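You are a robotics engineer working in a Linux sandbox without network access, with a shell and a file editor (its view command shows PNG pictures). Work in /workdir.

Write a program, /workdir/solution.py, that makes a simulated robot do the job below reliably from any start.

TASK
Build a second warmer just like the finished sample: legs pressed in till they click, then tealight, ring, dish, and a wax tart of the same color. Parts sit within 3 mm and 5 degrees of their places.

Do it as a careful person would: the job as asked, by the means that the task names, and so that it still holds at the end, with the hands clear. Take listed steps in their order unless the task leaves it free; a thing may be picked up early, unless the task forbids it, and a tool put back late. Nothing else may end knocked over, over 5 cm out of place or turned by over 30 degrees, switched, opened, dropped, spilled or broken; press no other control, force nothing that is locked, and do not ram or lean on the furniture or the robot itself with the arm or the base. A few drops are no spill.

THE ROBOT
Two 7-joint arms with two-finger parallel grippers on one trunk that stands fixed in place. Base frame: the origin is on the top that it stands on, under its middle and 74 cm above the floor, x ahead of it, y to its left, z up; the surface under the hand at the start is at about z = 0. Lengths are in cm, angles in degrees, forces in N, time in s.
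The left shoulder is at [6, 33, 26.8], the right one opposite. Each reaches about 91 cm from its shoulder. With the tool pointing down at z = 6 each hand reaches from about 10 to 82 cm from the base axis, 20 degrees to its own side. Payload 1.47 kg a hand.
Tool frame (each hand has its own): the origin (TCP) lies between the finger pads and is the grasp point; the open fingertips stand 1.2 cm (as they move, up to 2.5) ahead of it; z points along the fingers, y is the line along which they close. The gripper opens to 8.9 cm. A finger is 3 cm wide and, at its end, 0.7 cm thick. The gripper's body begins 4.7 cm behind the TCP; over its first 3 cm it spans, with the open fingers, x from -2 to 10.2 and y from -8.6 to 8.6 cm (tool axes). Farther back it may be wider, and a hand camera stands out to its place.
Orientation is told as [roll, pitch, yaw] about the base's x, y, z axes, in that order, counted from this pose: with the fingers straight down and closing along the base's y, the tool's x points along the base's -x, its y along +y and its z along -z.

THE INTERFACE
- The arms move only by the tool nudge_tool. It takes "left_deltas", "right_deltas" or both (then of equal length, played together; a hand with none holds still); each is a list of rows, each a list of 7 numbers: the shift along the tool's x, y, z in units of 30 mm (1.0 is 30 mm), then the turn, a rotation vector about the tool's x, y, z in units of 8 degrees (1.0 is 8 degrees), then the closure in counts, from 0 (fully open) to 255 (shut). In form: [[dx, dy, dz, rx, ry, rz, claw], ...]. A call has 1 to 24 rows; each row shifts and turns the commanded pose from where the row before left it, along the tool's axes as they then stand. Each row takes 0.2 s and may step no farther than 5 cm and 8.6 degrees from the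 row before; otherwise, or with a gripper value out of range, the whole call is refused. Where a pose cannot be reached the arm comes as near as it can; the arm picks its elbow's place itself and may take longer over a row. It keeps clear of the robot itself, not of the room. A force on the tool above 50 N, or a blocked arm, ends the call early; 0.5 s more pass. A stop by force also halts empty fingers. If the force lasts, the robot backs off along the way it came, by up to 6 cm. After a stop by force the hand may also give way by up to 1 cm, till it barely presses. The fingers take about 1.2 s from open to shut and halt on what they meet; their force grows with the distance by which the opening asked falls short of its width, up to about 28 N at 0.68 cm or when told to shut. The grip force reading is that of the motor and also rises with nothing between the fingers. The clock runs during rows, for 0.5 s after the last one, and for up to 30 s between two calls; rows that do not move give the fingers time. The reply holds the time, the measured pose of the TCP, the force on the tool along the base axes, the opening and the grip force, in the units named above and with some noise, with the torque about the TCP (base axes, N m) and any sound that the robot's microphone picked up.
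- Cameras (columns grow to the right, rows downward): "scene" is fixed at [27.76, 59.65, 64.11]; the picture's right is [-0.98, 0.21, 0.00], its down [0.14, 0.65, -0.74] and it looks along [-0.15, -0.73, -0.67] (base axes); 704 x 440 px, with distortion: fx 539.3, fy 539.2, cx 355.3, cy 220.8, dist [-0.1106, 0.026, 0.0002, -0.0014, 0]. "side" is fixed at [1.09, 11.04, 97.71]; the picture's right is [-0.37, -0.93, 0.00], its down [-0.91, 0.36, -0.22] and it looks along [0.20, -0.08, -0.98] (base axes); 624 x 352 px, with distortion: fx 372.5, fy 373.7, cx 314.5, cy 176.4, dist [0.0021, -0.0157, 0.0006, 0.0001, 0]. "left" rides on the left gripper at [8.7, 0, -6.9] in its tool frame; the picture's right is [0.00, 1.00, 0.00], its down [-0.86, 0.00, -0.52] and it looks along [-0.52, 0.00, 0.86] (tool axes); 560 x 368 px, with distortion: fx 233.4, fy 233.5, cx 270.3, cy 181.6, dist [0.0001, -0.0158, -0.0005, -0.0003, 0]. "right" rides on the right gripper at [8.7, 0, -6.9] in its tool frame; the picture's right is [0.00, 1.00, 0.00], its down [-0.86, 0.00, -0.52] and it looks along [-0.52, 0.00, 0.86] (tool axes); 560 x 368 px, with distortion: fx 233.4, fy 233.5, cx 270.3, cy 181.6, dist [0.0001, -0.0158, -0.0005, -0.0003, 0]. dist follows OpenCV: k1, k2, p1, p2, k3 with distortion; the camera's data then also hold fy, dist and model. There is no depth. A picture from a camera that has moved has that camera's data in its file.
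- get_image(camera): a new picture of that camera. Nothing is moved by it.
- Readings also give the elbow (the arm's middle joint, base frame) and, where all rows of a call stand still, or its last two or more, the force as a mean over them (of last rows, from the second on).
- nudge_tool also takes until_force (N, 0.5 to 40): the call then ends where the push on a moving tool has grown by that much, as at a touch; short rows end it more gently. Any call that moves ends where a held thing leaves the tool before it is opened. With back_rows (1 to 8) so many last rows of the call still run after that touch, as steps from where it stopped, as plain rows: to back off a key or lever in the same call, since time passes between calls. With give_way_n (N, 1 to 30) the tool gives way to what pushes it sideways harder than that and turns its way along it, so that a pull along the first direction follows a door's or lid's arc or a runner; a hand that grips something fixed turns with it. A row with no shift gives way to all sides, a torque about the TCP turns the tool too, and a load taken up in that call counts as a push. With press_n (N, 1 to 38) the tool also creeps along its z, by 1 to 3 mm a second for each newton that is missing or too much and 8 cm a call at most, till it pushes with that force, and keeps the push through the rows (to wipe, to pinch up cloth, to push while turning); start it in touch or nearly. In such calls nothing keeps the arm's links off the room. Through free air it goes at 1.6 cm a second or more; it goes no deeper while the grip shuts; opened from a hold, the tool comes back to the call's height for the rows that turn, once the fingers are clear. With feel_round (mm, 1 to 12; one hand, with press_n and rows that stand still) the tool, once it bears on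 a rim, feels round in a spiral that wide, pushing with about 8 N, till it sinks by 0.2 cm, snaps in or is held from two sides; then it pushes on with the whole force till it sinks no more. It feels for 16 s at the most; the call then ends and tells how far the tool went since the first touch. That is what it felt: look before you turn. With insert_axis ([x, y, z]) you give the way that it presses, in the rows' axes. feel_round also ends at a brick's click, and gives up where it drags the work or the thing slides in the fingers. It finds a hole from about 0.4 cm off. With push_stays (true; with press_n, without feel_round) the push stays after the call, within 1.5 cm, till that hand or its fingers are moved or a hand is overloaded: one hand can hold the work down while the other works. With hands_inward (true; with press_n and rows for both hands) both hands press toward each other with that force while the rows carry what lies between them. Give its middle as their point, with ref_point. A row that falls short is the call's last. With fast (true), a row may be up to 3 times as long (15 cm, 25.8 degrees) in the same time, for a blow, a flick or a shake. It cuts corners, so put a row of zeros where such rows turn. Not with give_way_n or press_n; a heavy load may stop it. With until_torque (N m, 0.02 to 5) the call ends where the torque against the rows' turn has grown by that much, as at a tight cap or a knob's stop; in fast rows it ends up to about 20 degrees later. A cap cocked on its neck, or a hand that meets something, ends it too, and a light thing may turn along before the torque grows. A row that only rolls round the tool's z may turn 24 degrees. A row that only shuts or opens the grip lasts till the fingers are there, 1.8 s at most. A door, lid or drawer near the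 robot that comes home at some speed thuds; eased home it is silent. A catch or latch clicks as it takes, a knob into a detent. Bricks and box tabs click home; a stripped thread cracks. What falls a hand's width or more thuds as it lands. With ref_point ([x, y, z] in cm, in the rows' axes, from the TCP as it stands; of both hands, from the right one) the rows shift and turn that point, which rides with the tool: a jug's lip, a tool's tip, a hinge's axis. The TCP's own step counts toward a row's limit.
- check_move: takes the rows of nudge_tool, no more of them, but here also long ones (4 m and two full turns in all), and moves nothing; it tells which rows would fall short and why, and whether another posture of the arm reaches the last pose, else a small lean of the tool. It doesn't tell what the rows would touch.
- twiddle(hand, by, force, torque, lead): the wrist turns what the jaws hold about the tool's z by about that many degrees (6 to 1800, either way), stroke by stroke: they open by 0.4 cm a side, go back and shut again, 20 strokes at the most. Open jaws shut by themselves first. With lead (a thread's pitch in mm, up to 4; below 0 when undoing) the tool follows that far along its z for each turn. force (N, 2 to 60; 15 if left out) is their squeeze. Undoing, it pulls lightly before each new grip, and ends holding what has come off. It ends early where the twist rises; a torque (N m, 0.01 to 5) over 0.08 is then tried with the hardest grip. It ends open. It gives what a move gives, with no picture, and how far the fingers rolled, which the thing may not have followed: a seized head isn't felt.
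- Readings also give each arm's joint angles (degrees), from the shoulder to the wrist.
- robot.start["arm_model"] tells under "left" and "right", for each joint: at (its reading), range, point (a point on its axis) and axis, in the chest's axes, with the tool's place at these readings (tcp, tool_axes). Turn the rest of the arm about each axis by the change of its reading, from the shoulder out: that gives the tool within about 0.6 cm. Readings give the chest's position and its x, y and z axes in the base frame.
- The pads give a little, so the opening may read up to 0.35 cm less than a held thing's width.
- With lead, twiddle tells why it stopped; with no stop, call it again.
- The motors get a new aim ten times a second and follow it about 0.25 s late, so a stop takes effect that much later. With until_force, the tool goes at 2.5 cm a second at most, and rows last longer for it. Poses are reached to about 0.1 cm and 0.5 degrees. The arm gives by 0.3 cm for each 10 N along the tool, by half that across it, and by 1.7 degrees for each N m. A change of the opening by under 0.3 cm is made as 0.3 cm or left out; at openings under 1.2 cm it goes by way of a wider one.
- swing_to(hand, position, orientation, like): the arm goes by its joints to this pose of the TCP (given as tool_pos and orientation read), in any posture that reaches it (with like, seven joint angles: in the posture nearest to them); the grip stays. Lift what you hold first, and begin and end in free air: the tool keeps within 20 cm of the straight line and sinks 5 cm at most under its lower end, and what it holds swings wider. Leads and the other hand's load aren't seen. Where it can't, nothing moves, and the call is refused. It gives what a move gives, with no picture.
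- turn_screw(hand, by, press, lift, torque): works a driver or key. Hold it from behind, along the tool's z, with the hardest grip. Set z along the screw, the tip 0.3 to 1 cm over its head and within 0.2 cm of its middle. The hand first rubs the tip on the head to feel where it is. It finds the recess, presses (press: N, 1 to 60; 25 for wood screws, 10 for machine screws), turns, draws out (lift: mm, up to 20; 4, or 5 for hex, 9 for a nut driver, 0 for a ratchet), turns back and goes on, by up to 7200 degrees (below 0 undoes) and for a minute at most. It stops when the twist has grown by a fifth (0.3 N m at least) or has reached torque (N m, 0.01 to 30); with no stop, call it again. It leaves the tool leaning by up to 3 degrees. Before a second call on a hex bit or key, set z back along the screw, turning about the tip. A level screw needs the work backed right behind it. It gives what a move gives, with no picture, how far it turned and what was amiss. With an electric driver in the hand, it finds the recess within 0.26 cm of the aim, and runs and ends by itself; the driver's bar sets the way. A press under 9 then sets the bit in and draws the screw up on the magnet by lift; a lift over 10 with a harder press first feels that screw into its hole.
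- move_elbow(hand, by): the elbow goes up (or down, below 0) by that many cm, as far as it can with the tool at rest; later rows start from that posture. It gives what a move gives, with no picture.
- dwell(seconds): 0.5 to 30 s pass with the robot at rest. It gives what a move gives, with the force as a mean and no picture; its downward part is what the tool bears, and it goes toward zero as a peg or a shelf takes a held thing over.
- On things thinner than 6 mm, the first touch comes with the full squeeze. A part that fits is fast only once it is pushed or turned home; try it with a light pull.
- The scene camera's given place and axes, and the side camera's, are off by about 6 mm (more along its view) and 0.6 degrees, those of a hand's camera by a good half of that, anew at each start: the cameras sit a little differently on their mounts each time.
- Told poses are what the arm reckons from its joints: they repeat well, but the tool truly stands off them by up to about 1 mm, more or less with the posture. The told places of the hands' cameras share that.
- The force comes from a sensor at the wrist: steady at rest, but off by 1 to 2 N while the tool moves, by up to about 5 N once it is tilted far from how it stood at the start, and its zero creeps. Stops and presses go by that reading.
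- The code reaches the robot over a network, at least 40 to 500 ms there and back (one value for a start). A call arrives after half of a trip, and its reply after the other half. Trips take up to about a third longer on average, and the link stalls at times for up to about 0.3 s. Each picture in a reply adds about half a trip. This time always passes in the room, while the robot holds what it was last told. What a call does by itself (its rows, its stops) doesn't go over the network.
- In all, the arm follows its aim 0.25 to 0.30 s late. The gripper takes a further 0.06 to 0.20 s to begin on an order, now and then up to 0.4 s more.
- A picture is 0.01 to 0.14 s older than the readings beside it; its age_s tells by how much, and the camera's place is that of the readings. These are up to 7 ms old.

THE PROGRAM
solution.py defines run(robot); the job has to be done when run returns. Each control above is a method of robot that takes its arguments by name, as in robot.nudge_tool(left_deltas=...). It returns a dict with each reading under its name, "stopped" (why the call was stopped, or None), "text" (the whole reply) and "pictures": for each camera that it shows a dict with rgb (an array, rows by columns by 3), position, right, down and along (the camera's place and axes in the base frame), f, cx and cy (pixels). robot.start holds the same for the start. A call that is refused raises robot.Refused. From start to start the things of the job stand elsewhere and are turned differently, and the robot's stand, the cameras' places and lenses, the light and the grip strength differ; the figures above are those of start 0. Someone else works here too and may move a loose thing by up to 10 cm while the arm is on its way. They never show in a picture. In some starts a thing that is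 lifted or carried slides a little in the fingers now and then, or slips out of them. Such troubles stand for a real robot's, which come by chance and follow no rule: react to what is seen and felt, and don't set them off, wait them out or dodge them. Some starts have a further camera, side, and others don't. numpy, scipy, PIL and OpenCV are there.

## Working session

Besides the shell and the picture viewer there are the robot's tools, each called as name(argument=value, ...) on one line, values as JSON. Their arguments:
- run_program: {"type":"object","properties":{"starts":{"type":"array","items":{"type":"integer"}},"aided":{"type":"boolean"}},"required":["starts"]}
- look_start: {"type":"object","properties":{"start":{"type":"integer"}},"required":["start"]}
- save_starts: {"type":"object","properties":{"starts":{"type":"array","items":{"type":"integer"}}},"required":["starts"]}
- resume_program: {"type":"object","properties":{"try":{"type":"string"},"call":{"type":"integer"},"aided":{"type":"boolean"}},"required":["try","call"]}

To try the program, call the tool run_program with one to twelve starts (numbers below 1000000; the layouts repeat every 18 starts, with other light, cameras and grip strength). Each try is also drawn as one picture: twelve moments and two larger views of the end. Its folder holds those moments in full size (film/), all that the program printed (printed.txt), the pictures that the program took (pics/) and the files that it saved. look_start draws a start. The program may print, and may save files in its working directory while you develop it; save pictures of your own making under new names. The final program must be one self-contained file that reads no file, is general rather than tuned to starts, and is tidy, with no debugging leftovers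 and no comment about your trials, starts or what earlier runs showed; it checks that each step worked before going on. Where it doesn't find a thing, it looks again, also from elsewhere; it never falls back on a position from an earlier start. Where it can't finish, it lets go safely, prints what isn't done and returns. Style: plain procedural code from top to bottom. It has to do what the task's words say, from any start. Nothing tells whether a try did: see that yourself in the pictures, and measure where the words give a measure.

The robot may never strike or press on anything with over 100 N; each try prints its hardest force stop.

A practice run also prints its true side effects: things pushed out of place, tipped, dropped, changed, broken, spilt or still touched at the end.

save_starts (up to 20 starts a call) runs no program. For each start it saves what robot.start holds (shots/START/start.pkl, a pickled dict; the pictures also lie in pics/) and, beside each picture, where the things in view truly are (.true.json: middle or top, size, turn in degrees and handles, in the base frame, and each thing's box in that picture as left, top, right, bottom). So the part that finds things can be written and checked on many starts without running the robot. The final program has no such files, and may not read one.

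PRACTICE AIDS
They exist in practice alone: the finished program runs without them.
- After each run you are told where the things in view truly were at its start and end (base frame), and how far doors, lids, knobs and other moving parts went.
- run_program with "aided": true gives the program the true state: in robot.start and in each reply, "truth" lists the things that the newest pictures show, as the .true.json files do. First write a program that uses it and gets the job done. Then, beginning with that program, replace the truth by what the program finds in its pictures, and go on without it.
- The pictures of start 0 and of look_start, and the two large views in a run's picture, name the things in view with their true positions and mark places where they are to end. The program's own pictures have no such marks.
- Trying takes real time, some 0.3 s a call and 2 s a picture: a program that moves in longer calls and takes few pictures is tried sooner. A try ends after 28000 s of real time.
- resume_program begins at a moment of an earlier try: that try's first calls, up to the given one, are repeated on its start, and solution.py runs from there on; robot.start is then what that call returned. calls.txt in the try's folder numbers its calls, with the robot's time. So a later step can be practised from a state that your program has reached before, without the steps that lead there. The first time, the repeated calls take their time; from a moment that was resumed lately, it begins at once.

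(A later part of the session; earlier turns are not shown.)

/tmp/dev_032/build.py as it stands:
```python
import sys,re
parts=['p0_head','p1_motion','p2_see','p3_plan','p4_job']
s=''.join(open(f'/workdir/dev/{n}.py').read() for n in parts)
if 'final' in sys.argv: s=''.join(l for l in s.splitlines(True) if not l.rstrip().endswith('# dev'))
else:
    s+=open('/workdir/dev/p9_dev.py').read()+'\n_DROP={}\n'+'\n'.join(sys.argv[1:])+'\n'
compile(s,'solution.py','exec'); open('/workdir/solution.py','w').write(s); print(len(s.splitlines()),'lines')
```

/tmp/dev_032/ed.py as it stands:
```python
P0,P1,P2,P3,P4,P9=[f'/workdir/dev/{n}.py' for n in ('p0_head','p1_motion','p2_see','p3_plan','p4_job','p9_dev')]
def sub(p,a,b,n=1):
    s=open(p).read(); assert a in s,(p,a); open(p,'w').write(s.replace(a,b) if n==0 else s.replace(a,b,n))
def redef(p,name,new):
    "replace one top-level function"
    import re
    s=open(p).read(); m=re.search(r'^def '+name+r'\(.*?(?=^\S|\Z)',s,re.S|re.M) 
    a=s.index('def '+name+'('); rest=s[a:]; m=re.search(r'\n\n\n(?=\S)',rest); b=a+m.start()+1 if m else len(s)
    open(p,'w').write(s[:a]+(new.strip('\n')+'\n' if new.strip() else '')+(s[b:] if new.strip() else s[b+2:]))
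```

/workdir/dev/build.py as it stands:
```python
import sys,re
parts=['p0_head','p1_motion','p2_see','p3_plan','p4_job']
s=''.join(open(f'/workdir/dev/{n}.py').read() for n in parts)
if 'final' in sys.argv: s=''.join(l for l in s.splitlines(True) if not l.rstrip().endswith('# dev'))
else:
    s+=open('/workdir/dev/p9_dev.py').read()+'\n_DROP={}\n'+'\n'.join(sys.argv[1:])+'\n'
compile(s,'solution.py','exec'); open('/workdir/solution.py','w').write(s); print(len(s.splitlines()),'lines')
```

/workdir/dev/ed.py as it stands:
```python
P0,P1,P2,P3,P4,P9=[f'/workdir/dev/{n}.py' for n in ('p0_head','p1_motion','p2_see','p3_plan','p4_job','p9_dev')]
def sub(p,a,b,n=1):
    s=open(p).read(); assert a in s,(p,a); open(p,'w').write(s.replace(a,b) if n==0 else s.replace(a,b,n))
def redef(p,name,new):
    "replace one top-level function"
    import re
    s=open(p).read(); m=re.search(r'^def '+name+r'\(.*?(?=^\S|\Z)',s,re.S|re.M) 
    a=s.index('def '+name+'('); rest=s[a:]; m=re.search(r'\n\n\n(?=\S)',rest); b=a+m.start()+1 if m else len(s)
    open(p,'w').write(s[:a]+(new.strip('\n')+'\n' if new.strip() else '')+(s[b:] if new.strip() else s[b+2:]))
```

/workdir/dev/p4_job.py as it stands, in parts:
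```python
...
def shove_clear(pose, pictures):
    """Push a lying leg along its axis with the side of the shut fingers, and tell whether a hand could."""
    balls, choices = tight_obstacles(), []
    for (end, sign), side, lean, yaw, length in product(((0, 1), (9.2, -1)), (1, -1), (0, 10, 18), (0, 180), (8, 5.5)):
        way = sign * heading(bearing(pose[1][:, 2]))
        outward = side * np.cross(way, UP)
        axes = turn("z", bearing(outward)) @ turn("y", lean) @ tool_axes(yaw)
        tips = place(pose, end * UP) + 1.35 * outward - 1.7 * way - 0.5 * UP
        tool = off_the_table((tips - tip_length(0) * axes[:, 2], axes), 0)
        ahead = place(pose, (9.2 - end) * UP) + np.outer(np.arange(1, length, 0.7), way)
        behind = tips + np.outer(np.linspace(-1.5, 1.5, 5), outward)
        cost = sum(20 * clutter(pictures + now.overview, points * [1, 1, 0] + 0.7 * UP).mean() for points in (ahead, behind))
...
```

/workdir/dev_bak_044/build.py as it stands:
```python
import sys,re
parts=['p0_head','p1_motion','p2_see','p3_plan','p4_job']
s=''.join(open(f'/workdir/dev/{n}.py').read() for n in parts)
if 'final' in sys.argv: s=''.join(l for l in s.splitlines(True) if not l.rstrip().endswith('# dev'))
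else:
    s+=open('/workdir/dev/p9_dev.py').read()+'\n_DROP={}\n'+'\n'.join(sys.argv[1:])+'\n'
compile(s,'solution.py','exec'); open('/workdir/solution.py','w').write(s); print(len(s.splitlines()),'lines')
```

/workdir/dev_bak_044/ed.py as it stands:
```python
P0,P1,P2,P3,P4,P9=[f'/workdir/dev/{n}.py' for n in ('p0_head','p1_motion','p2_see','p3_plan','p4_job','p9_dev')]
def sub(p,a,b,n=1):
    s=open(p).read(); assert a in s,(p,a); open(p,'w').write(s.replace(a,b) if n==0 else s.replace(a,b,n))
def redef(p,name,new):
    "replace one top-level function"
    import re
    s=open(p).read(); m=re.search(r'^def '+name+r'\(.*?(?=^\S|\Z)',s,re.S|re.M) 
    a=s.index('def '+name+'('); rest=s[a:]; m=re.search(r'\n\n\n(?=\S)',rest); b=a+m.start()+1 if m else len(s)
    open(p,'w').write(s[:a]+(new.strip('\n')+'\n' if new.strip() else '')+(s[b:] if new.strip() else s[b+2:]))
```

```bash
cd /workdir && python3 - <<'E'
import sys; sys.path.insert(0,'dev')
from ed import *
sub(P4,"(0, 10, 18), (0, 180), (8, 5.5)):","(0, 10, 18, 25), (0, 180), (8, 5.5, 3)):")
E
python3 dev/build.py "$(cat dev/x_resume.py)" "_LEGS_ONLY=1" "_RESTORE=lambda: _restore('045_start37',63,drops=[('leg',np.array([15.,0.5,0]))])"; cat dev/x_resume.py; cat dev/p2_see.py
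```

```text
1957 lines
def _restore(run,i,**more):
    D=pickle.load(open(f'/workdir/runs/{run}/data.pkl','rb'))
    for d in D[:i+1]: now.mount[d['hand']]=d['mount']
    d=D[i]; now.base=d['base']; now.filled=list(d['filled']); now.placed=list(d['placed']); now.wax=d['wax']; now.calibrated=set(HANDS)
    now.sample=np.array([99.,99,0]); now.standing=[]; now.bulk=np.full((300,520),20.); vars(now).update(more)
def get_ready():
    if not now.base: _RESTORE()
    survey(); find_work()
    for kind,p in now.drops: expect(kind,p)
_il=install_leg; _in=install
def install_leg(n):
    if len(now.filled)<n or not now.clicked and n>_DONE[0]: _il(n)
_DONE=[0]
_gr=get_ready
def get_ready():
    _gr(); _DONE[0]=len(now.filled)
def install(kind):
    if kind not in now.placed and not globals().get('_LEGS_ONLY'): _in(kind)
_ct=center_tart
def center_tart():
    if not globals().get('_LEGS_ONLY'): _ct()


# ---------------------------------------------------------------- pictures

def take_picture(hand):
    shot = now.robot.get_image(camera=hand)["pictures"][hand]
    return develop(hand, shot, measured(hand), opening(hand))


def develop(hand, shot, tool, width):
    """Tell a picture's colors relative to the table's wood, and mask the hand's own fingers."""
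    rgb = cv2.GaussianBlur(np.asarray(shot["rgb"], np.float32), (0, 0), 0.7) + 2
    axes = np.array([shot["right"], shot["down"], shot["along"]], float).T
    picture = SimpleNamespace(
        hand=hand, tool=tool, told=(np.array(shot["position"], float), axes),
        focal=np.array([shot["f"], shot.get("fy", shot["f"])]), middle=np.array([shot["cx"], shot["cy"]]),
        lens=shot.get("dist", [0] * 5), clear=np.ones(rgb.shape[:2], np.float32))
    half, tip = width / 2, tip_length(width)
    finger = [(half - 0.1, tip), (half + 0.8, tip), (half + 1.5, tip - 2), (half - 0.1, tip - 4.6), (half + 1.9, tip - 4.6)]
    link = [(half + 0.6, tip - 3.6), (half + 2.2, tip - 3.6), (half / 2 + 5.5, -4.7), (half / 2 + 0.8, -4.7)]
    for side in (-1, 1):
        for depth, section in ((1.65, finger), (1.4, link)):
            cover(picture, place(tool, [(x, side * y, z) for x in (-depth, depth) for y, z in section]))
    picture.clear[-22:] = 0
    red, green, blue = np.moveaxis(rgb, 2, 0)
    wood = (picture.clear > 0) & (np.abs(blue / red - 0.74) < 0.16) & (np.abs((red + blue) / green - 1.9) < 0.14)
    wood = wood if wood.sum() > 2000 else picture.clear > 0
    picture.glare = ramp(rgb.max(2), 245, 253) * ramp(rgb.min(2), 205, 230)
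    level = np.median(green[wood])
    red, green, blue = (color / np.median(color[wood] / green[wood]) / level for color in (red, green, blue))
    picture.light, picture.blue, picture.rose = (red + green + blue) / 3, blue - red, red + blue - 2 * green
    return picture


def camera_pose(picture, mount=None):
    mount = now.mount[picture.hand] if mount is None else mount
    return chain(picture.told, (mount[:3], spin(mount[3:])))


def project(picture, points, mount=None):
    """Pixels at which the points are seen; points beside or behind the lens land far outside."""
    position, axes = camera_pose(picture, mount)
    local = (points - position) @ axes
    x, y = (np.clip(local[..., k] / np.maximum(local[..., 2], 0.01), -2, 2) for k in (0, 1))
    k1, k2, p1, p2, k3 = picture.lens
    square = np.minimum(x * x + y * y, 3)
    radial = 1 + square * (k1 + square * (k2 + square * k3))
    bent = (x * radial + 2 * p1 * x * y + p2 * (square + 2 * x * x),
            y * radial + 2 * p2 * x * y + p1 * (square + 2 * y * y))
    return np.stack(bent, -1) * picture.focal + picture.middle


def cover(picture, points):
    hull = cv2.convexHull(np.round(project(picture, points)).astype(np.int32))
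    cv2.fillConvexPoly(picture.clear, hull, 0)


def pick(image, pixels):
    """The image's values at these pixels, 0 outside."""
    grid = pixels.reshape(len(pixels), -1, 2).astype(np.float32)
    return cv2.remap(image, grid, None, cv2.INTER_LINEAR).reshape(pixels.shape[:-1])


def ramp(values, low, high):
    return np.clip((values - low) / (high - low), 0, 1)


def channel(picture, name):
    """An image of the picture by name; the kinds of surface are told from 0 to 1."""
    if not hasattr(picture, name):
        setattr(picture, name, np.float32(surface(picture, name)))
    return getattr(picture, name)


def surface(picture, name):
    blue, rose = picture.blue / (picture.light + 0.03), picture.rose / (picture.light + 0.03)
    if name == "tint":
        return (picture.blue * now.wax[0] + picture.rose * now.wax[1]) / np.hypot(*now.wax)
    if name == "wax":
        alike = ramp(np.hypot(blue - now.wax[0], rose - now.wax[1]) / np.hypot(*now.wax), 0.8, 0.45)
        return np.maximum(alike, 0.6 * picture.glare)
    if name == "vivid":
        grey = np.clip(blue, -0.05, 0.3)
        return ramp(np.hypot(blue - grey, rose - 0.25 * grey), 0.1, 0.22)
    if name == "colored":
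        return np.maximum(channel(picture, "vivid"), 0.6 * picture.glare)
    if name == "brass":
        return ramp(-blue, 0.15, 0.35) * ramp(-rose, 0.03, 0.1)
    if name == "grey":
        return ramp(blue, 0.04, 0.12) * (1 - channel(picture, "vivid"))
    if name == "bare":
        return cv2.erode(cv2.blur(channel(picture, "wood"), (3, 3)), np.ones((5, 5)))
    if name == "wood":
        return ramp(np.hypot(blue + 0.04, rose), 0.18, 0.11) * ramp(blue, 0.11, 0.06) * ramp(picture.light, 0.15, 0.3)
    wood = channel(picture, "wood") + 1e-3
    around = cv2.blur(picture.light * wood, (61, 61)) / cv2.blur(wood, (61, 61))
    if name == "dark":
        return np.maximum(channel(picture, "grey"), ramp(picture.light / around, 0.5, 0.3)) * ramp(picture.light / around, 1.1, 0.9)
    return channel(picture, "grey") * ramp(picture.light / around, 0.95, 1.15)


# ---------------------------------------------------------------- searching from afar

def disc(inner, outer):
    reach = int(outer / CELL) + 1
    radius = CELL * np.hypot(*np.mgrid[-reach:reach + 1, -reach:reach + 1])
    kernel = ramp(radius, outer + CELL / 2, outer - CELL / 2) * ramp(radius, inner - CELL / 2, inner + CELL / 2)
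    return np.float32(kernel / kernel.sum())


def grid_around(middle, reach):
    xs, ys = (np.arange(max(low, centre - reach), min(high, centre + reach), CELL)
              for centre, (low, high) in zip(middle, WORK_AREA))
    return np.stack(np.meshgrid(xs, ys, [0.0], indexing="ij"), -1)[:, :, 0]


def likeness(picture, zones, grid):
    """How well each place of the grid shows these zones, and how much the picture's say counts there."""
    score, say = 1.0, 1.0
    for height in {zone[0] for zone in zones}:
        pixels = project(picture, grid + height * UP)
        clear = pick(picture.clear, pixels)
        for _, inner, outer, name, low, high in (zone for zone in zones if zone[0] == height):
            kernel = disc(inner or -1, outer)
            seen = cv2.filter2D(clear, -1, kernel)
            share = cv2.filter2D(pick(channel(picture, name), pixels) * clear, -1, kernel) / (seen + 1e-3)
            score, say = score * ramp(share, low, high), np.minimum(say, ramp(seen, 0.5, 0.9))
    sight = camera_pose(picture)[0] - grid
    return score, say * (sight[..., 2] / np.linalg.norm(sight, axis=-1)) ** 4


def spot(name, pictures, middle=(35, 0), reach=100):
    """Places on the table where the pictures show this look, as (score, position), best first."""
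    grid = grid_around(middle, reach)
    if min(grid.shape[:2]) < 3:
        return []
    scores, says = np.array([likeness(picture, LOOKS[name], grid) for picture in pictures]).swapaxes(0, 1)
    if len(pictures) > 1:
        scores = ndimage.maximum_filter(scores, (1, 3, 3))
    score = ndimage.gaussian_filter((scores * says).sum(0) / (says.sum(0) + 0.15), 1.0)
    peaks = np.argwhere((score == ndimage.maximum_filter(score, 9)) & (score > 0.08))
    return sorted(((score[i, j], grid[i, j]) for i, j in peaks), key=lambda peak: -peak[0])


def brass_bar(picture, middle, reach):
    """The ends of the longest streak of brass near this place, taken to lie on the table, or None."""
    grid = grid_around(middle, reach) + 0.7 * UP
    brass = pick(channel(picture, "brass") * picture.clear, project(picture, grid))
    offsets, bars = np.moveaxis(np.mgrid[-18:19, -18:19] * CELL, 0, -1), []
    for angle in range(0, 180, 3):
        along, across = (np.abs(offsets @ heading(angle + side)[:2]) for side in (0, 90))
        core, flanks = (along < 4.2) & (across < 0.45), (along < 5.4) & (np.abs(across - 1.3) < 0.35)
        score = cv2.filter2D(brass, -1, np.float32(core / core.sum() - flanks / flanks.sum()))
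        bars.append((score.max(), angle, grid.reshape(-1, 3)[score.argmax()]))
    score, angle, position = max(bars, key=lambda bar: bar[0])
    note("bar", score, angle, position)  # dev
    return position + np.outer([-4.2, 4.2], heading(angle)) if score > 0.25 else None


def cross_bars(pictures, bars):
    """The middle and the direction of a rod that two pictures show as these streaks."""
    eyes = [camera_pose(picture)[0] for picture in pictures]
    normals = [unit(np.cross(*(bar - eye))) for eye, bar in zip(eyes, bars)]
    direction = unit(np.cross(*normals))
    sights = [np.cross(normal, bar.mean(0) - eye) for normal, bar, eye in zip(normals, bars, eyes)]
    planes = np.array(normals + [0.2 * unit(sight) for sight in sights])
    return np.linalg.lstsq(planes, (planes * (eyes + eyes)).sum(1), rcond=None)[0], direction


def clutter(pictures, points, name="bare"):
    """For each point just over the table: 1 where no picture shows bare wood behind it."""
    bare, seen = 0.0, 0.0
    for picture in pictures:
        pixels = project(picture, points)
        clear = pick(picture.clear, pixels)
        bare, seen = np.maximum(bare, clear * pick(channel(picture, name), pixels)), np.maximum(seen, clear)
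    return (1 - bare) * (0.3 + 0.7 * seen)


def map_bulky_things(pictures, known):
    """For each cell of the table, its distance from big things that are none of the known ones."""
    grid = grid_around((35, 0), 100)
    cores = ndimage.distance_transform_edt(clutter(pictures, grid + 0.5 * UP, "wood") > 0.6) * CELL > 3.4
    for position in known:
        cores &= np.linalg.norm(grid[..., :2] - position[:2], axis=-1) > 6.5
    labels, count = ndimage.label(ndimage.distance_transform_edt(~cores) * CELL < 4)
    taken = np.zeros(cores.shape, np.uint8)
    for label in range(1, count + 1):
        cv2.fillConvexPoly(taken, cv2.convexHull(np.int32(np.argwhere(labels == label)[:, ::-1])), 1)
    return (ndimage.distance_transform_edt(1 - taken) - ndimage.distance_transform_edt(taken)) * CELL


def wax_color(pictures, position):
    """The color of the tart at this position, from where it shows most clearly."""
    points = np.vstack([circle(radius, 0) for radius in (0.3, 0.6, 0.9)]) + position
    colors = []
    for picture in pictures:
        pixels = project(picture, points)
        pixels = pixels[(pick(picture.clear, pixels) > 0.9) & (pick(channel(picture, "vivid"), pixels) > 0.5)]
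        if len(pixels) > 100:
            light = pick(picture.light, pixels) + 0.03
            colors.append([np.median(pick(image, pixels) / light) for image in (picture.blue, picture.rose)])
    colors.sort(key=lambda color: -np.hypot(color[0] - 0.2, color[1] - 0.05))
    return np.median(colors[:3], axis=0) if colors else None


# ---------------------------------------------------------------- measuring from near

def circle(radius, height):
    angles = np.linspace(0, 2 * np.pi, 60, endpoint=False)
    return np.stack([radius * np.cos(angles), radius * np.sin(angles), np.full(60, height)], 1)


def cylinder(radius, bottom, top):
    return np.vstack([circle(radius, bottom), circle(radius, top)])


def outline(picture, pose, points):
    """Points along the outline of a convex body as the picture sees it: in the body's frame,
    as pixels, and the outward normals there."""
    pixels = project(picture, place(pose, points))
    order = cv2.convexHull(np.float32(pixels), returnPoints=False)[:, 0]
    order = np.r_[order, order[0]]
    sides = np.diff(pixels[order], axis=0)
    lengths = np.linalg.norm(sides, axis=1) + 1e-6
    way = np.r_[0, np.cumsum(np.minimum(lengths, 25))]
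    count = int(np.clip(way[-1] / 2.5, 8, 160))
    along = np.interp((np.arange(count) + 0.5) / count * way[-1], way, np.arange(len(way)))
    index, share = along.astype(int), (along % 1)[:, None]
    marks = points[order[index]] * (1 - share) + points[order[index + 1]] * share
    normals = sides[index] @ [[0, -1], [1, 0]] / lengths[index, None]
    return marks, project(picture, place(pose, marks)), normals


def visible_marks(picture, edges, pose):
    """For each edge, the marks on it that the picture can see.  Later solids hide earlier edges."""
    eye = place(inverse(pose), camera_pose(picture)[0])
    found, solids = [], []
    for edge in edges[::-1]:
        circles = [circle(*level) + edge.at for level in edge.profile]
        pieces = [outline(picture, pose, np.vstack(circles[k:k + 2])) for k in range(max(len(circles) - 1, 1))]
        marks, pixels, normals = (np.vstack(column) for column in zip(*pieces))
        facing = ((marks - edge.at) * (eye - marks))[:, :2].sum(1)
        keep = (pick(picture.clear, pixels + 2 * normals) > 0.99) & (facing * edge.side >= 0)
        keep &= (eye - marks)[:, 2] * edge.face >= 0
        for margin, bodies in ((-0.3, pieces if len(pieces) > 1 else []), (2.0, solids)):
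            for _, border, outward in bodies:
                keep &= (pixels @ outward.T - (border * outward).sum(1)).max(1) > margin
        solids += pieces if edge.solid else []
        if keep.any() and edge.weight:
            found.append(SimpleNamespace(picture=picture, edge=edge, marks=marks[keep], pixels=pixels[keep],
                                         normals=normals[keep]))
    return found


def contrast(run, offsets):
    """How sharply the run's channel steps the right way at its marks, moved by each of the offsets."""
    image, pixels = channel(run.picture, run.edge.channel), run.pixels[:, None] + offsets
    across = 0.75 * run.normals[:, None]
    step = pick(image, pixels - across) - pick(image, pixels + across)
    return run.edge.sign * step if run.edge.sign else np.abs(step)


def pull_in(runs, reach):
    """The shift in the picture that lays the marks best on its edges, and how well they lie then."""
    shifts = np.mgrid[-reach:reach + 1, -reach:reach + 1].reshape(2, -1).T
    weight = sum(run.edge.weight * len(run.marks) for run in runs) + 10
    score = sum(run.edge.weight * np.tanh(contrast(run, shifts) / 0.07).sum(0) for run in runs) / weight
    score = score - 0.1 * (shifts ** 2).sum(1) / reach ** 2
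    return np.max(score), shifts[np.argmax(score)]


def trace(run, shift, reach):
    """Find the true edge next to each mark of the run."""
    steps = np.arange(-reach, reach + 0.1, 0.5)
    strength = contrast(run, shift + steps[:, None] * run.normals[:, None])
    best = np.clip(np.argmax(strength * np.exp(-0.5 * (steps / reach) ** 2), 1), 1, len(steps) - 2)
    before, peak, after = (strength[np.arange(len(best)), best + k] for k in (-1, 0, 1))
    way = steps[best] + 0.5 * np.clip(0.5 * (after - before) / np.maximum(2 * peak - before - after, 1e-6), -1, 1)
    run.found = run.pixels + shift + way[:, None] * run.normals
    run.trust = ramp(peak, 0.015, 0.06) * (np.abs(way) < reach - 0.5)


def fit(edges, pictures, guesses, spread, reach=12):
    """Lay a body's edges on the pictures, beginning from the likeliest of the guessed poses.
    Gives the share of the edges that were found, and the pose."""
    guesses = sorted(guesses, key=lambda guess: -pull_in(visible_marks(pictures[-1], edges, guess), reach)[0])
    return max((refine(edges, pictures, guess, spread, reach) for guess in guesses[:3]), key=lambda result: result[0])


def fit_any_turn(edges, pictures, guesses, spread):
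    """The same for a body with holes or legs that may be turned any way round its axis."""
    round_edges = [edge for edge in edges if not any(edge.at[:2])]
    other_edges = [edge for edge in edges if any(edge.at[:2])]
    _, (position, axes) = fit(round_edges, pictures, guesses, spread)
    turned = [(position, axes @ turn("z", angle)) for angle in range(0, 360, 4)]
    best = max(turned, key=lambda pose: pull_in(visible_marks(pictures[-1], other_edges, pose), 2)[0])
    return refine(edges, pictures, best, spread, 3)


def refine(edges, pictures, guess, spread, reach, calibrate=False):
    """spread tells how far the guess may be off: three shifts and three turns, by the base axes.
    With calibrate, the mount of the pictures' camera is fitted too."""
    scale = np.r_[spread[:3], np.radians(spread[3:]), calibrate * MOUNT_SPREAD, np.full(len(edges), 0.4)]
    values, free = np.zeros(len(scale)), np.flatnonzero(scale)

    def pose_at(values):
        change = values[:6] * scale[:6]
        return guess[0] + change[:3], spin(change[3:]) @ guess[1]

    def misses(values):
        pose, change = pose_at(values), values * scale
        mount = change[6:12] if calibrate else None
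        return np.concatenate([((project(run.picture, place(pose, run.marks), mount) - run.found) * run.normals).sum(1)
                               + change[12 + edges.index(run.edge)] for run in runs])

    for window in (5, 4, 3, 2, 2):
        runs = []
        for picture in pictures:
            seen = visible_marks(picture, edges, pose_at(values))
            shift = pull_in(seen, reach)[1] if window == 5 else np.zeros(2)
            for run in seen:
                trace(run, shift, window)
            runs += seen
        if not runs:
            return 0.0, guess
        trust = np.concatenate([run.trust * run.edge.weight for run in runs])
        miss = misses(values)
        slopes = np.stack([(misses(values + 1e-3 * np.eye(len(scale))[k]) - miss) / 1e-3 for k in free], 1)
        step = np.zeros(len(free))
        for slack in np.array([100, 1, 0.5, 0.3, 0.2, 0.2]) * window:
            weighted = slopes.T * trust / (1 + ((miss + slopes @ step) / slack) ** 2)
            step = -np.linalg.solve(weighted @ slopes + np.eye(len(free)), weighted @ miss + values[free])
        values[free] += step
        values[12:] = np.clip(values[12:], -2, 2)
        if calibrate:
            now.mount[pictures[0].hand] = values[6:12] * scale[6:12]
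    now.swell = values[12:] * 0.4  # dev
    weights, off_axis = (np.concatenate([np.full(len(run.marks), value(run.edge)) for run in runs])
                         for value in (lambda edge: edge.weight, lambda edge: any(edge.at[:2])))
    found = trust * (np.abs(misses(values)) < 0.9)
    shares = [found[group].sum() / (weights[group].sum() + 5) for group in (off_axis, ~off_axis) if group.any()]
    return float(min(found.sum() / (weights.sum() + 5), 1.5 * min(shares))), pose_at(values)


def look(hand):
    """Take a picture.  Where the hand holds a part, see how that sits by now, and blank it out."""
    picture, load = take_picture(hand), now.load
    if load and load.hand == hand:
        part, expected = PARTS[load.kind], chain(picture.tool, load.pose)
        guesses = [raised(expected, -slide) for slide in np.arange(0, part.depth + 0.5, 0.4)]
        spread = {"leg": (0.07, 0.07, 0.4, 1, 1, 0), "ring": (0.3, 0.3, 0.3, 3, 3, 4)}.get(load.kind, (0.05, 0.05, 0.4, 0, 0, 0))
        quality, pose = fit(EDGES[load.kind], [picture], guesses, spread, 4)
        note("load", load.kind, quality, pose[0] - expected[0], "in tool", chain(inverse(picture.tool), pose)[0], pose[0], truth=load.kind)  # dev
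        if quality > 0.4 and (load.kind == "leg" or is_upright(load.source)):
            load.pose = chain(inverse(picture.tool), pose)
        cover(picture, place(pose, cylinder(part.radius + 0.2, 0, part.height)))
    return picture
```

resume_program(try="045_start37", call=459, aided=true)

```text
start 37: the program ran to its end; ended at 2332 s after 1084 calls; force stops 0; side effects: none; picture: runs/048_start37/film.png
truly, at the start (base frame, cm): warmer base middle [18.3, 2.1, 1.2], turned -124.0 degrees; tall tealight middle [32.1, 29.4, 1.1], turned -25.0 degrees; warmer ring middle [18.7, -15.7, 1.4], turned 92.0 degrees; warmer dish middle [21.6, -31.1, 1.3], turned -26.0 degrees; pink wax tart middle [11.8, 22.4, 0.9], turned 76.0 degrees; brass leg middle [40.3, 18.3, 5.9], turned -115.0 degrees; brass leg middle [38.2, 13.8, 5.9], turned -115.0 degrees; brass leg middle [36.0, 9.3, 5.9], turned -115.0 degrees; sample warmer middle [45.0, -2.0, 7.7], turned -90.0 degrees; leg block middle [38.2, 13.8, 1.0], turned -115.0 degrees; green wax tart middle [34.0, -27.0, 0.9], turned -90.0 degrees; ring rest middle [21.3, -16.6, 0.5], turned -90.0 degrees; leaflet middle [55.6, -40.0, 13.3], turned 90.0 degrees; carousel turntable middle [73.0, -12.0, 10.3], turned 90.0 degrees
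truly, at the end (base frame, cm): warmer base middle [18.3, 2.1, 1.2], turned -123.0 degrees; tall tealight middle [32.1, 29.4, 1.1], turned -25.0 degrees; warmer ring middle [18.7, -15.7, 1.4], turned 92.0 degrees; warmer dish middle [21.6, -31.1, 1.3], turned -26.0 degrees; pink wax tart middle [11.8, 22.4, 0.9], turned 76.0 degrees; brass leg middle [21.3, 0.1, 6.3], turned -76.0 degrees; brass leg middle [5.1, 3.1, 0.7], turned -2.0 degrees; brass leg middle [18.5, 5.7, 6.3], turned -98.0 degrees
Setback: no hand can reach the leg.
Setback: the leg could not be got clear.
Setback: the leg could not be got clear.
Setback: the leg could not be got clear.
Setback: the leg could not be got clear.
Setback: the leg could not be got clear.
Setback: the leg could not be got clear.
Setback: the right arm fell short of its goal.
Not done: leg 3, tealight, ring, dish, tart, centering the tart.
```

```bash
cd /workdir && head -60 runs/048_start37/log.txt | cut -c1-220; grep -c shove runs/048_start37/log.txt; grep shove runs/048_start37/log.txt | head -30
```

```text
640 #7 survey [45.10 -1.90 0.00] [-0.06 0.41] standing 0 base 0.81 [19.  2.] leg 0.13 [ 61. -82.] tealight 0.96 [32. 29.] ring 0.94 [ 19. -16.] dish 0.95 [ 22. -31.] tart 0.93 [12. 22.] 
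650 #8 work 0.82 [18.40 2.08 -0.02] 87.11  | err [0.10 -0.02 -0.02] tilt 0 yaw 87
653 #9 leg stands 0.15 [-0.19 0.22 0.14] [15.20 0.44 1.68] 
653 #9 bar 0.76 93 [5.60 0.10 0.70] 
668 #11 bar 0.90 90 [5.50 -0.90 0.70] 
668 #11 bar 0.48 102 [5.50 2.10 0.70] 
668 #11 fallen 0.59 0.50 0.19 0.22 0.45 0.52 [-0.07 1.00 -0.06] [5.48 -0.02 0.79]  | err [0.18 -0.02 0.09] tilt 92 yaw 86
690 #11 shove left cost 0.20 lean 25.00 [-0.21 2.99 0.00] [-0.22 3.06 0.01] [0.0, 0.0, -0.3] 
702 #12 leg stands 0.14 [0.18 -0.23 0.07] [15.20 0.44 1.68] 
702 #12 bar 0.99 90 [5.50 -0.68 0.70] 
714 #14 bar 0.99 90 [5.50 -0.78 0.70] 
714 #14 bar 0.49 102 [5.20 3.72 0.70] 
714 #14 fallen 0.56 0.47 0.29 0.23 0.30 0.37 [-0.07 0.99 -0.08] [5.50 0.07 0.86]  | err [0.20 0.07 0.16] tilt 92 yaw 86
736 #14 shove left cost 0.24 lean 25.00 [-0.20 2.99 0.00] [-0.24 2.84 0.02] [0.3, -0.8, 0.2] 
748 #15 leg stands 0.16 [0.01 -0.21 0.12] [15.20 0.44 1.68] 
748 #15 bar 0.97 90 [5.50 0.14 0.70] 
760 #17 bar 0.98 90 [5.20 0.34 0.70] 
760 #17 bar 0.57 102 [5.50 2.14 0.70] 
760 #17 fallen 0.61 0.40 0.28 0.27 0.46 0.59 [-0.07 1.00 -0.06] [5.36 0.90 0.82]  | err [0.16 0.10 0.12] tilt 92 yaw 86
760 #17 PRINT Setback: no hand can reach the leg. 
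785 #18 leg stands 0.10 [-0.11 -0.32 0.04] [15.20 0.44 1.68] 
785 #18 bar 0.96 90 [5.20 1.10 0.70] 
799 #20 bar 0.96 90 [5.20 1.30 0.70] 
799 #20 bar 0.35 78 [5.80 -0.50 0.70] 
799 #20 fallen 0.56 0.36 0.56 0.23 0.36 0.55 [0.05 1.00 0.07] [5.53 0.90 1.06]  | err [0.33 0.10 0.36] tilt 92 yaw 86
825 #20 shove right cost 0.30 lean 18.00 [0.14 3.00 0.00] [0.05 1.77 0.06] [-0.1, 0.4, 0.2] 
832 #21 leg stands 0.11 [0.01 -0.19 0.14] [15.20 0.44 1.68] 
832 #21 bar 0.98 90 [5.20 0.72 0.70] 
846 #23 bar 1.00 93 [5.20 0.92 0.70] 
846 #23 bar 0.30 78 [5.20 -3.88 0.70] 
846 #23 fallen 0.52 0.41 0.13 0.18 0.22 0.23 [-0.03 1.00 0.01] [5.21 1.34 0.82]  | err [0.01 0.04 0.12] tilt 92 yaw 87
854 #24 leg stands 0.00 [-0.00 0.00 -0.00] [15.20 0.44 1.68] 
854 #24 bar 0.94 90 [5.20 1.02 0.70] 
867 #26 bar 0.98 90 [5.20 1.82 0.70] 
867 #26 bar 0.30 78 [5.20 -3.88 0.70] 
867 #26 fallen 0.59 0.44 0.31 0.28 0.25 0.60 [0.07 0.99 0.11] [5.57 1.27 1.19]  | err [0.37 -0.03 0.49] tilt 92 yaw 87
893 #26 shove right cost 0.36 lean 18.00 [0.22 2.99 0.00] [0.17 2.97 -0.06] [0.3, -0.3, 0.7] 
899 #27 leg stands 0.14 [-0.15 -0.22 0.17] [15.20 0.44 1.68] 
899 #27 bar 0.97 90 [5.20 2.65 0.70] 
911 #29 bar 0.99 90 [5.20 2.55 0.70] 
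911 #29 bar 0.55 102 [4.90 5.25 0.70] 
911 #29 fallen 0.67 0.36 0.20 0.18 0.32 0.63 [-0.07 1.00 -0.03] [5.20 3.06 0.71]  | err [0.10 -0.04 0.01] tilt 92 yaw 88
933 #29 shove right cost 8.67 lean 25.00 [0.20 -2.99 0.00] [0.23 -2.95 -0.00] [0.1, 0.5, 0.1] 
944 #30 leg stands 0.10 [-0.01 0.38 0.09] [15.20 0.44 1.68] 
944 #30 bar 0.95 90 [5.20 2.70 0.70] 
957 #32 bar 0.99 90 [5.20 2.60 0.70] 
957 #32 bar 0.57 102 [4.90 5.30 0.70] 
957 #32 fallen 0.68 0.48 0.22 0.23 0.29 0.66 [-0.06 1.00 -0.02] [5.19 3.07 0.68]  | err [0.09 -0.03 -0.02] tilt 92 yaw 88
1000 #32 shove left cost 7.34 lean 25.00 [0.19 -2.99 0.00] [0.16 -3.09 -0.03] [0.4, -0.7, -0.2] 
1003 #32 PRINT Setback: the leg could not be got clear. 
1012 #33 leg stands 0.12 [-0.32 0.01 0.10] [15.20 0.44 1.68] 
1012 #33 bar 0.94 90 [5.50 2.60 0.70] 
1024 #35 bar 0.98 96 [5.20 3.10 0.70] 
1024 #35 bar 0.87 99 [5.20 4.00 0.70] 
1024 #35 fallen 0.60 0.56 0.40 0.35 0.60 0.61 [-0.08 1.00 -0.04] [5.31 3.11 0.71]  | err [0.21 0.01 0.01] tilt 92 yaw 88
1065 #35 shove right cost 17.18 lean 25.00 [0.25 -2.99 0.00] [0.23 -3.02 -0.00] [0.2, 0.2, 0.0] 
1078 #36 leg stands 0.13 [-0.03 0.38 0.09] [15.20 0.44 1.68] 
1078 #36 bar 0.95 90 [5.20 2.70 0.70] 
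1090 #38 bar 1.00 93 [5.20 2.60 0.70] 
1090 #38 bar 0.56 102 [4.90 5.30 0.70] 
27
690 #11 shove left cost 0.20 lean 25.00 [-0.21 2.99 0.00] [-0.22 3.06 0.01] [0.0, 0.0, -0.3] 
736 #14 shove left cost 0.24 lean 25.00 [-0.20 2.99 0.00] [-0.24 2.84 0.02] [0.3, -0.8, 0.2] 
825 #20 shove right cost 0.30 lean 18.00 [0.14 3.00 0.00] [0.05 1.77 0.06] [-0.1, 0.4, 0.2] 
893 #26 shove right cost 0.36 lean 18.00 [0.22 2.99 0.00] [0.17 2.97 -0.06] [0.3, -0.3, 0.7] 
933 #29 shove right cost 8.67 lean 25.00 [0.20 -2.99 0.00] [0.23 -2.95 -0.00] [0.1, 0.5, 0.1] 
1000 #32 shove left cost 7.34 lean 25.00 [0.19 -2.99 0.00] [0.16 -3.09 -0.03] [0.4, -0.7, -0.2] 
1065 #35 shove right cost 17.18 lean 25.00 [0.25 -2.99 0.00] [0.23 -3.02 -0.00] [0.2, 0.2, 0.0] 
1111 #38 shove right cost 9.57 lean 25.00 [0.20 -2.99 0.00] [0.15 -3.00 -0.00] [0.1, 0.2, 0.2] 
1178 #41 shove left cost 10.20 lean 25.00 [0.23 -2.99 0.00] [0.26 -2.95 -0.06] [-0.2, -0.3, 0.0] 
1242 #44 shove right cost 12.50 lean 25.00 [0.27 -2.99 0.00] [0.29 -3.03 -0.06] [0.0, 0.4, 0.0] 
1289 #47 shove right cost 16.27 lean 25.00 [0.20 -2.99 0.00] [0.32 -2.95 0.03] [-0.2, 0.4, 0.1] 
1356 #50 shove left cost 11.58 lean 25.00 [0.21 -2.99 0.00] [0.28 -3.04 -0.01] [-0.1, -0.7, 0.4] 
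1417 #53 shove right cost 15.97 lean 25.00 [0.26 -2.99 0.00] [0.24 -2.95 -0.04] [0.0, 0.2, -0.1] 
1462 #56 shove right cost 10.24 lean 25.00 [0.23 -2.99 0.00] [0.27 -2.98 0.02] [0.1, 0.4, -0.2] 
1529 #59 shove left cost 18.31 lean 25.00 [0.22 -2.99 0.00] [0.18 -2.94 -0.07] [-0.4, -0.4, 0.0] 
1592 #62 shove right cost 15.54 lean 25.00 [0.26 -2.99 0.00] [0.37 -3.06 -0.11] [0.1, 0.3, 0.2] 
1659 #65 shove left cost 12.01 lean 25.00 [0.18 -2.99 0.00] [0.24 -2.95 -0.00] [-0.6, -0.4, 0.0] 
1722 #68 shove right cost 12.86 lean 25.00 [0.26 -2.99 0.00] [0.26 -2.98 -0.04] [0.4, 0.5, 0.2] 
1790 #71 shove left cost 16.55 lean 25.00 [0.21 -2.99 0.00] [0.13 -3.05 0.08] [-0.6, -0.4, -0.3] 
1852 #74 shove right cost 14.90 lean 25.00 [0.26 -2.99 0.00] [0.17 -2.96 -0.02] [0.3, 0.6, 0.1] 
1918 #77 shove left cost 5.66 lean 25.00 [0.24 -2.99 0.00] [0.19 -2.97 -0.04] [-1.0, 0.1, -0.2] 
1979 #80 shove right cost 15.68 lean 25.00 [0.26 -2.99 0.00] [0.31 -3.03 -0.05] [0.4, 0.5, 0.2] 
2027 #83 shove right cost 13.36 lean 25.00 [0.21 -2.99 0.00] [0.18 -3.09 -0.04] [0.5, 0.5, 0.1] 
2092 #86 shove left cost 11.40 lean 25.00 [0.23 -2.99 0.00] [0.22 -2.96 -0.05] [-0.8, -0.4, -0.2] 
2153 #89 shove right cost 7.20 lean 25.00 [0.30 -2.98 0.00] [0.33 -3.02 -0.05] [0.5, 0.5, 0.4] 
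2218 #92 shove left cost 11.68 lean 25.00 [0.20 -2.99 0.00] [0.18 -3.00 0.04] [-1.0, -0.4, -0.3] 
2284 #95 shove right cost 16.50 lean 25.00 [0.27 -2.99 0.00] [0.21 -3.10 -0.09] [0.5, 0.6, 0.4] 
```

```bash
cd /workdir && python3 - <<'E'
import sys; sys.path.insert(0,'dev')
from ed import *
sub(P4,"(0, 10, 18, 25), (0, 180), (8, 5.5, 3)):","(0, 10, 18), (0, 180), (8, 5.5)):")
E
python3 dev/build.py; cp -r dev dev_bak_048
```

```text
1935 lines
```

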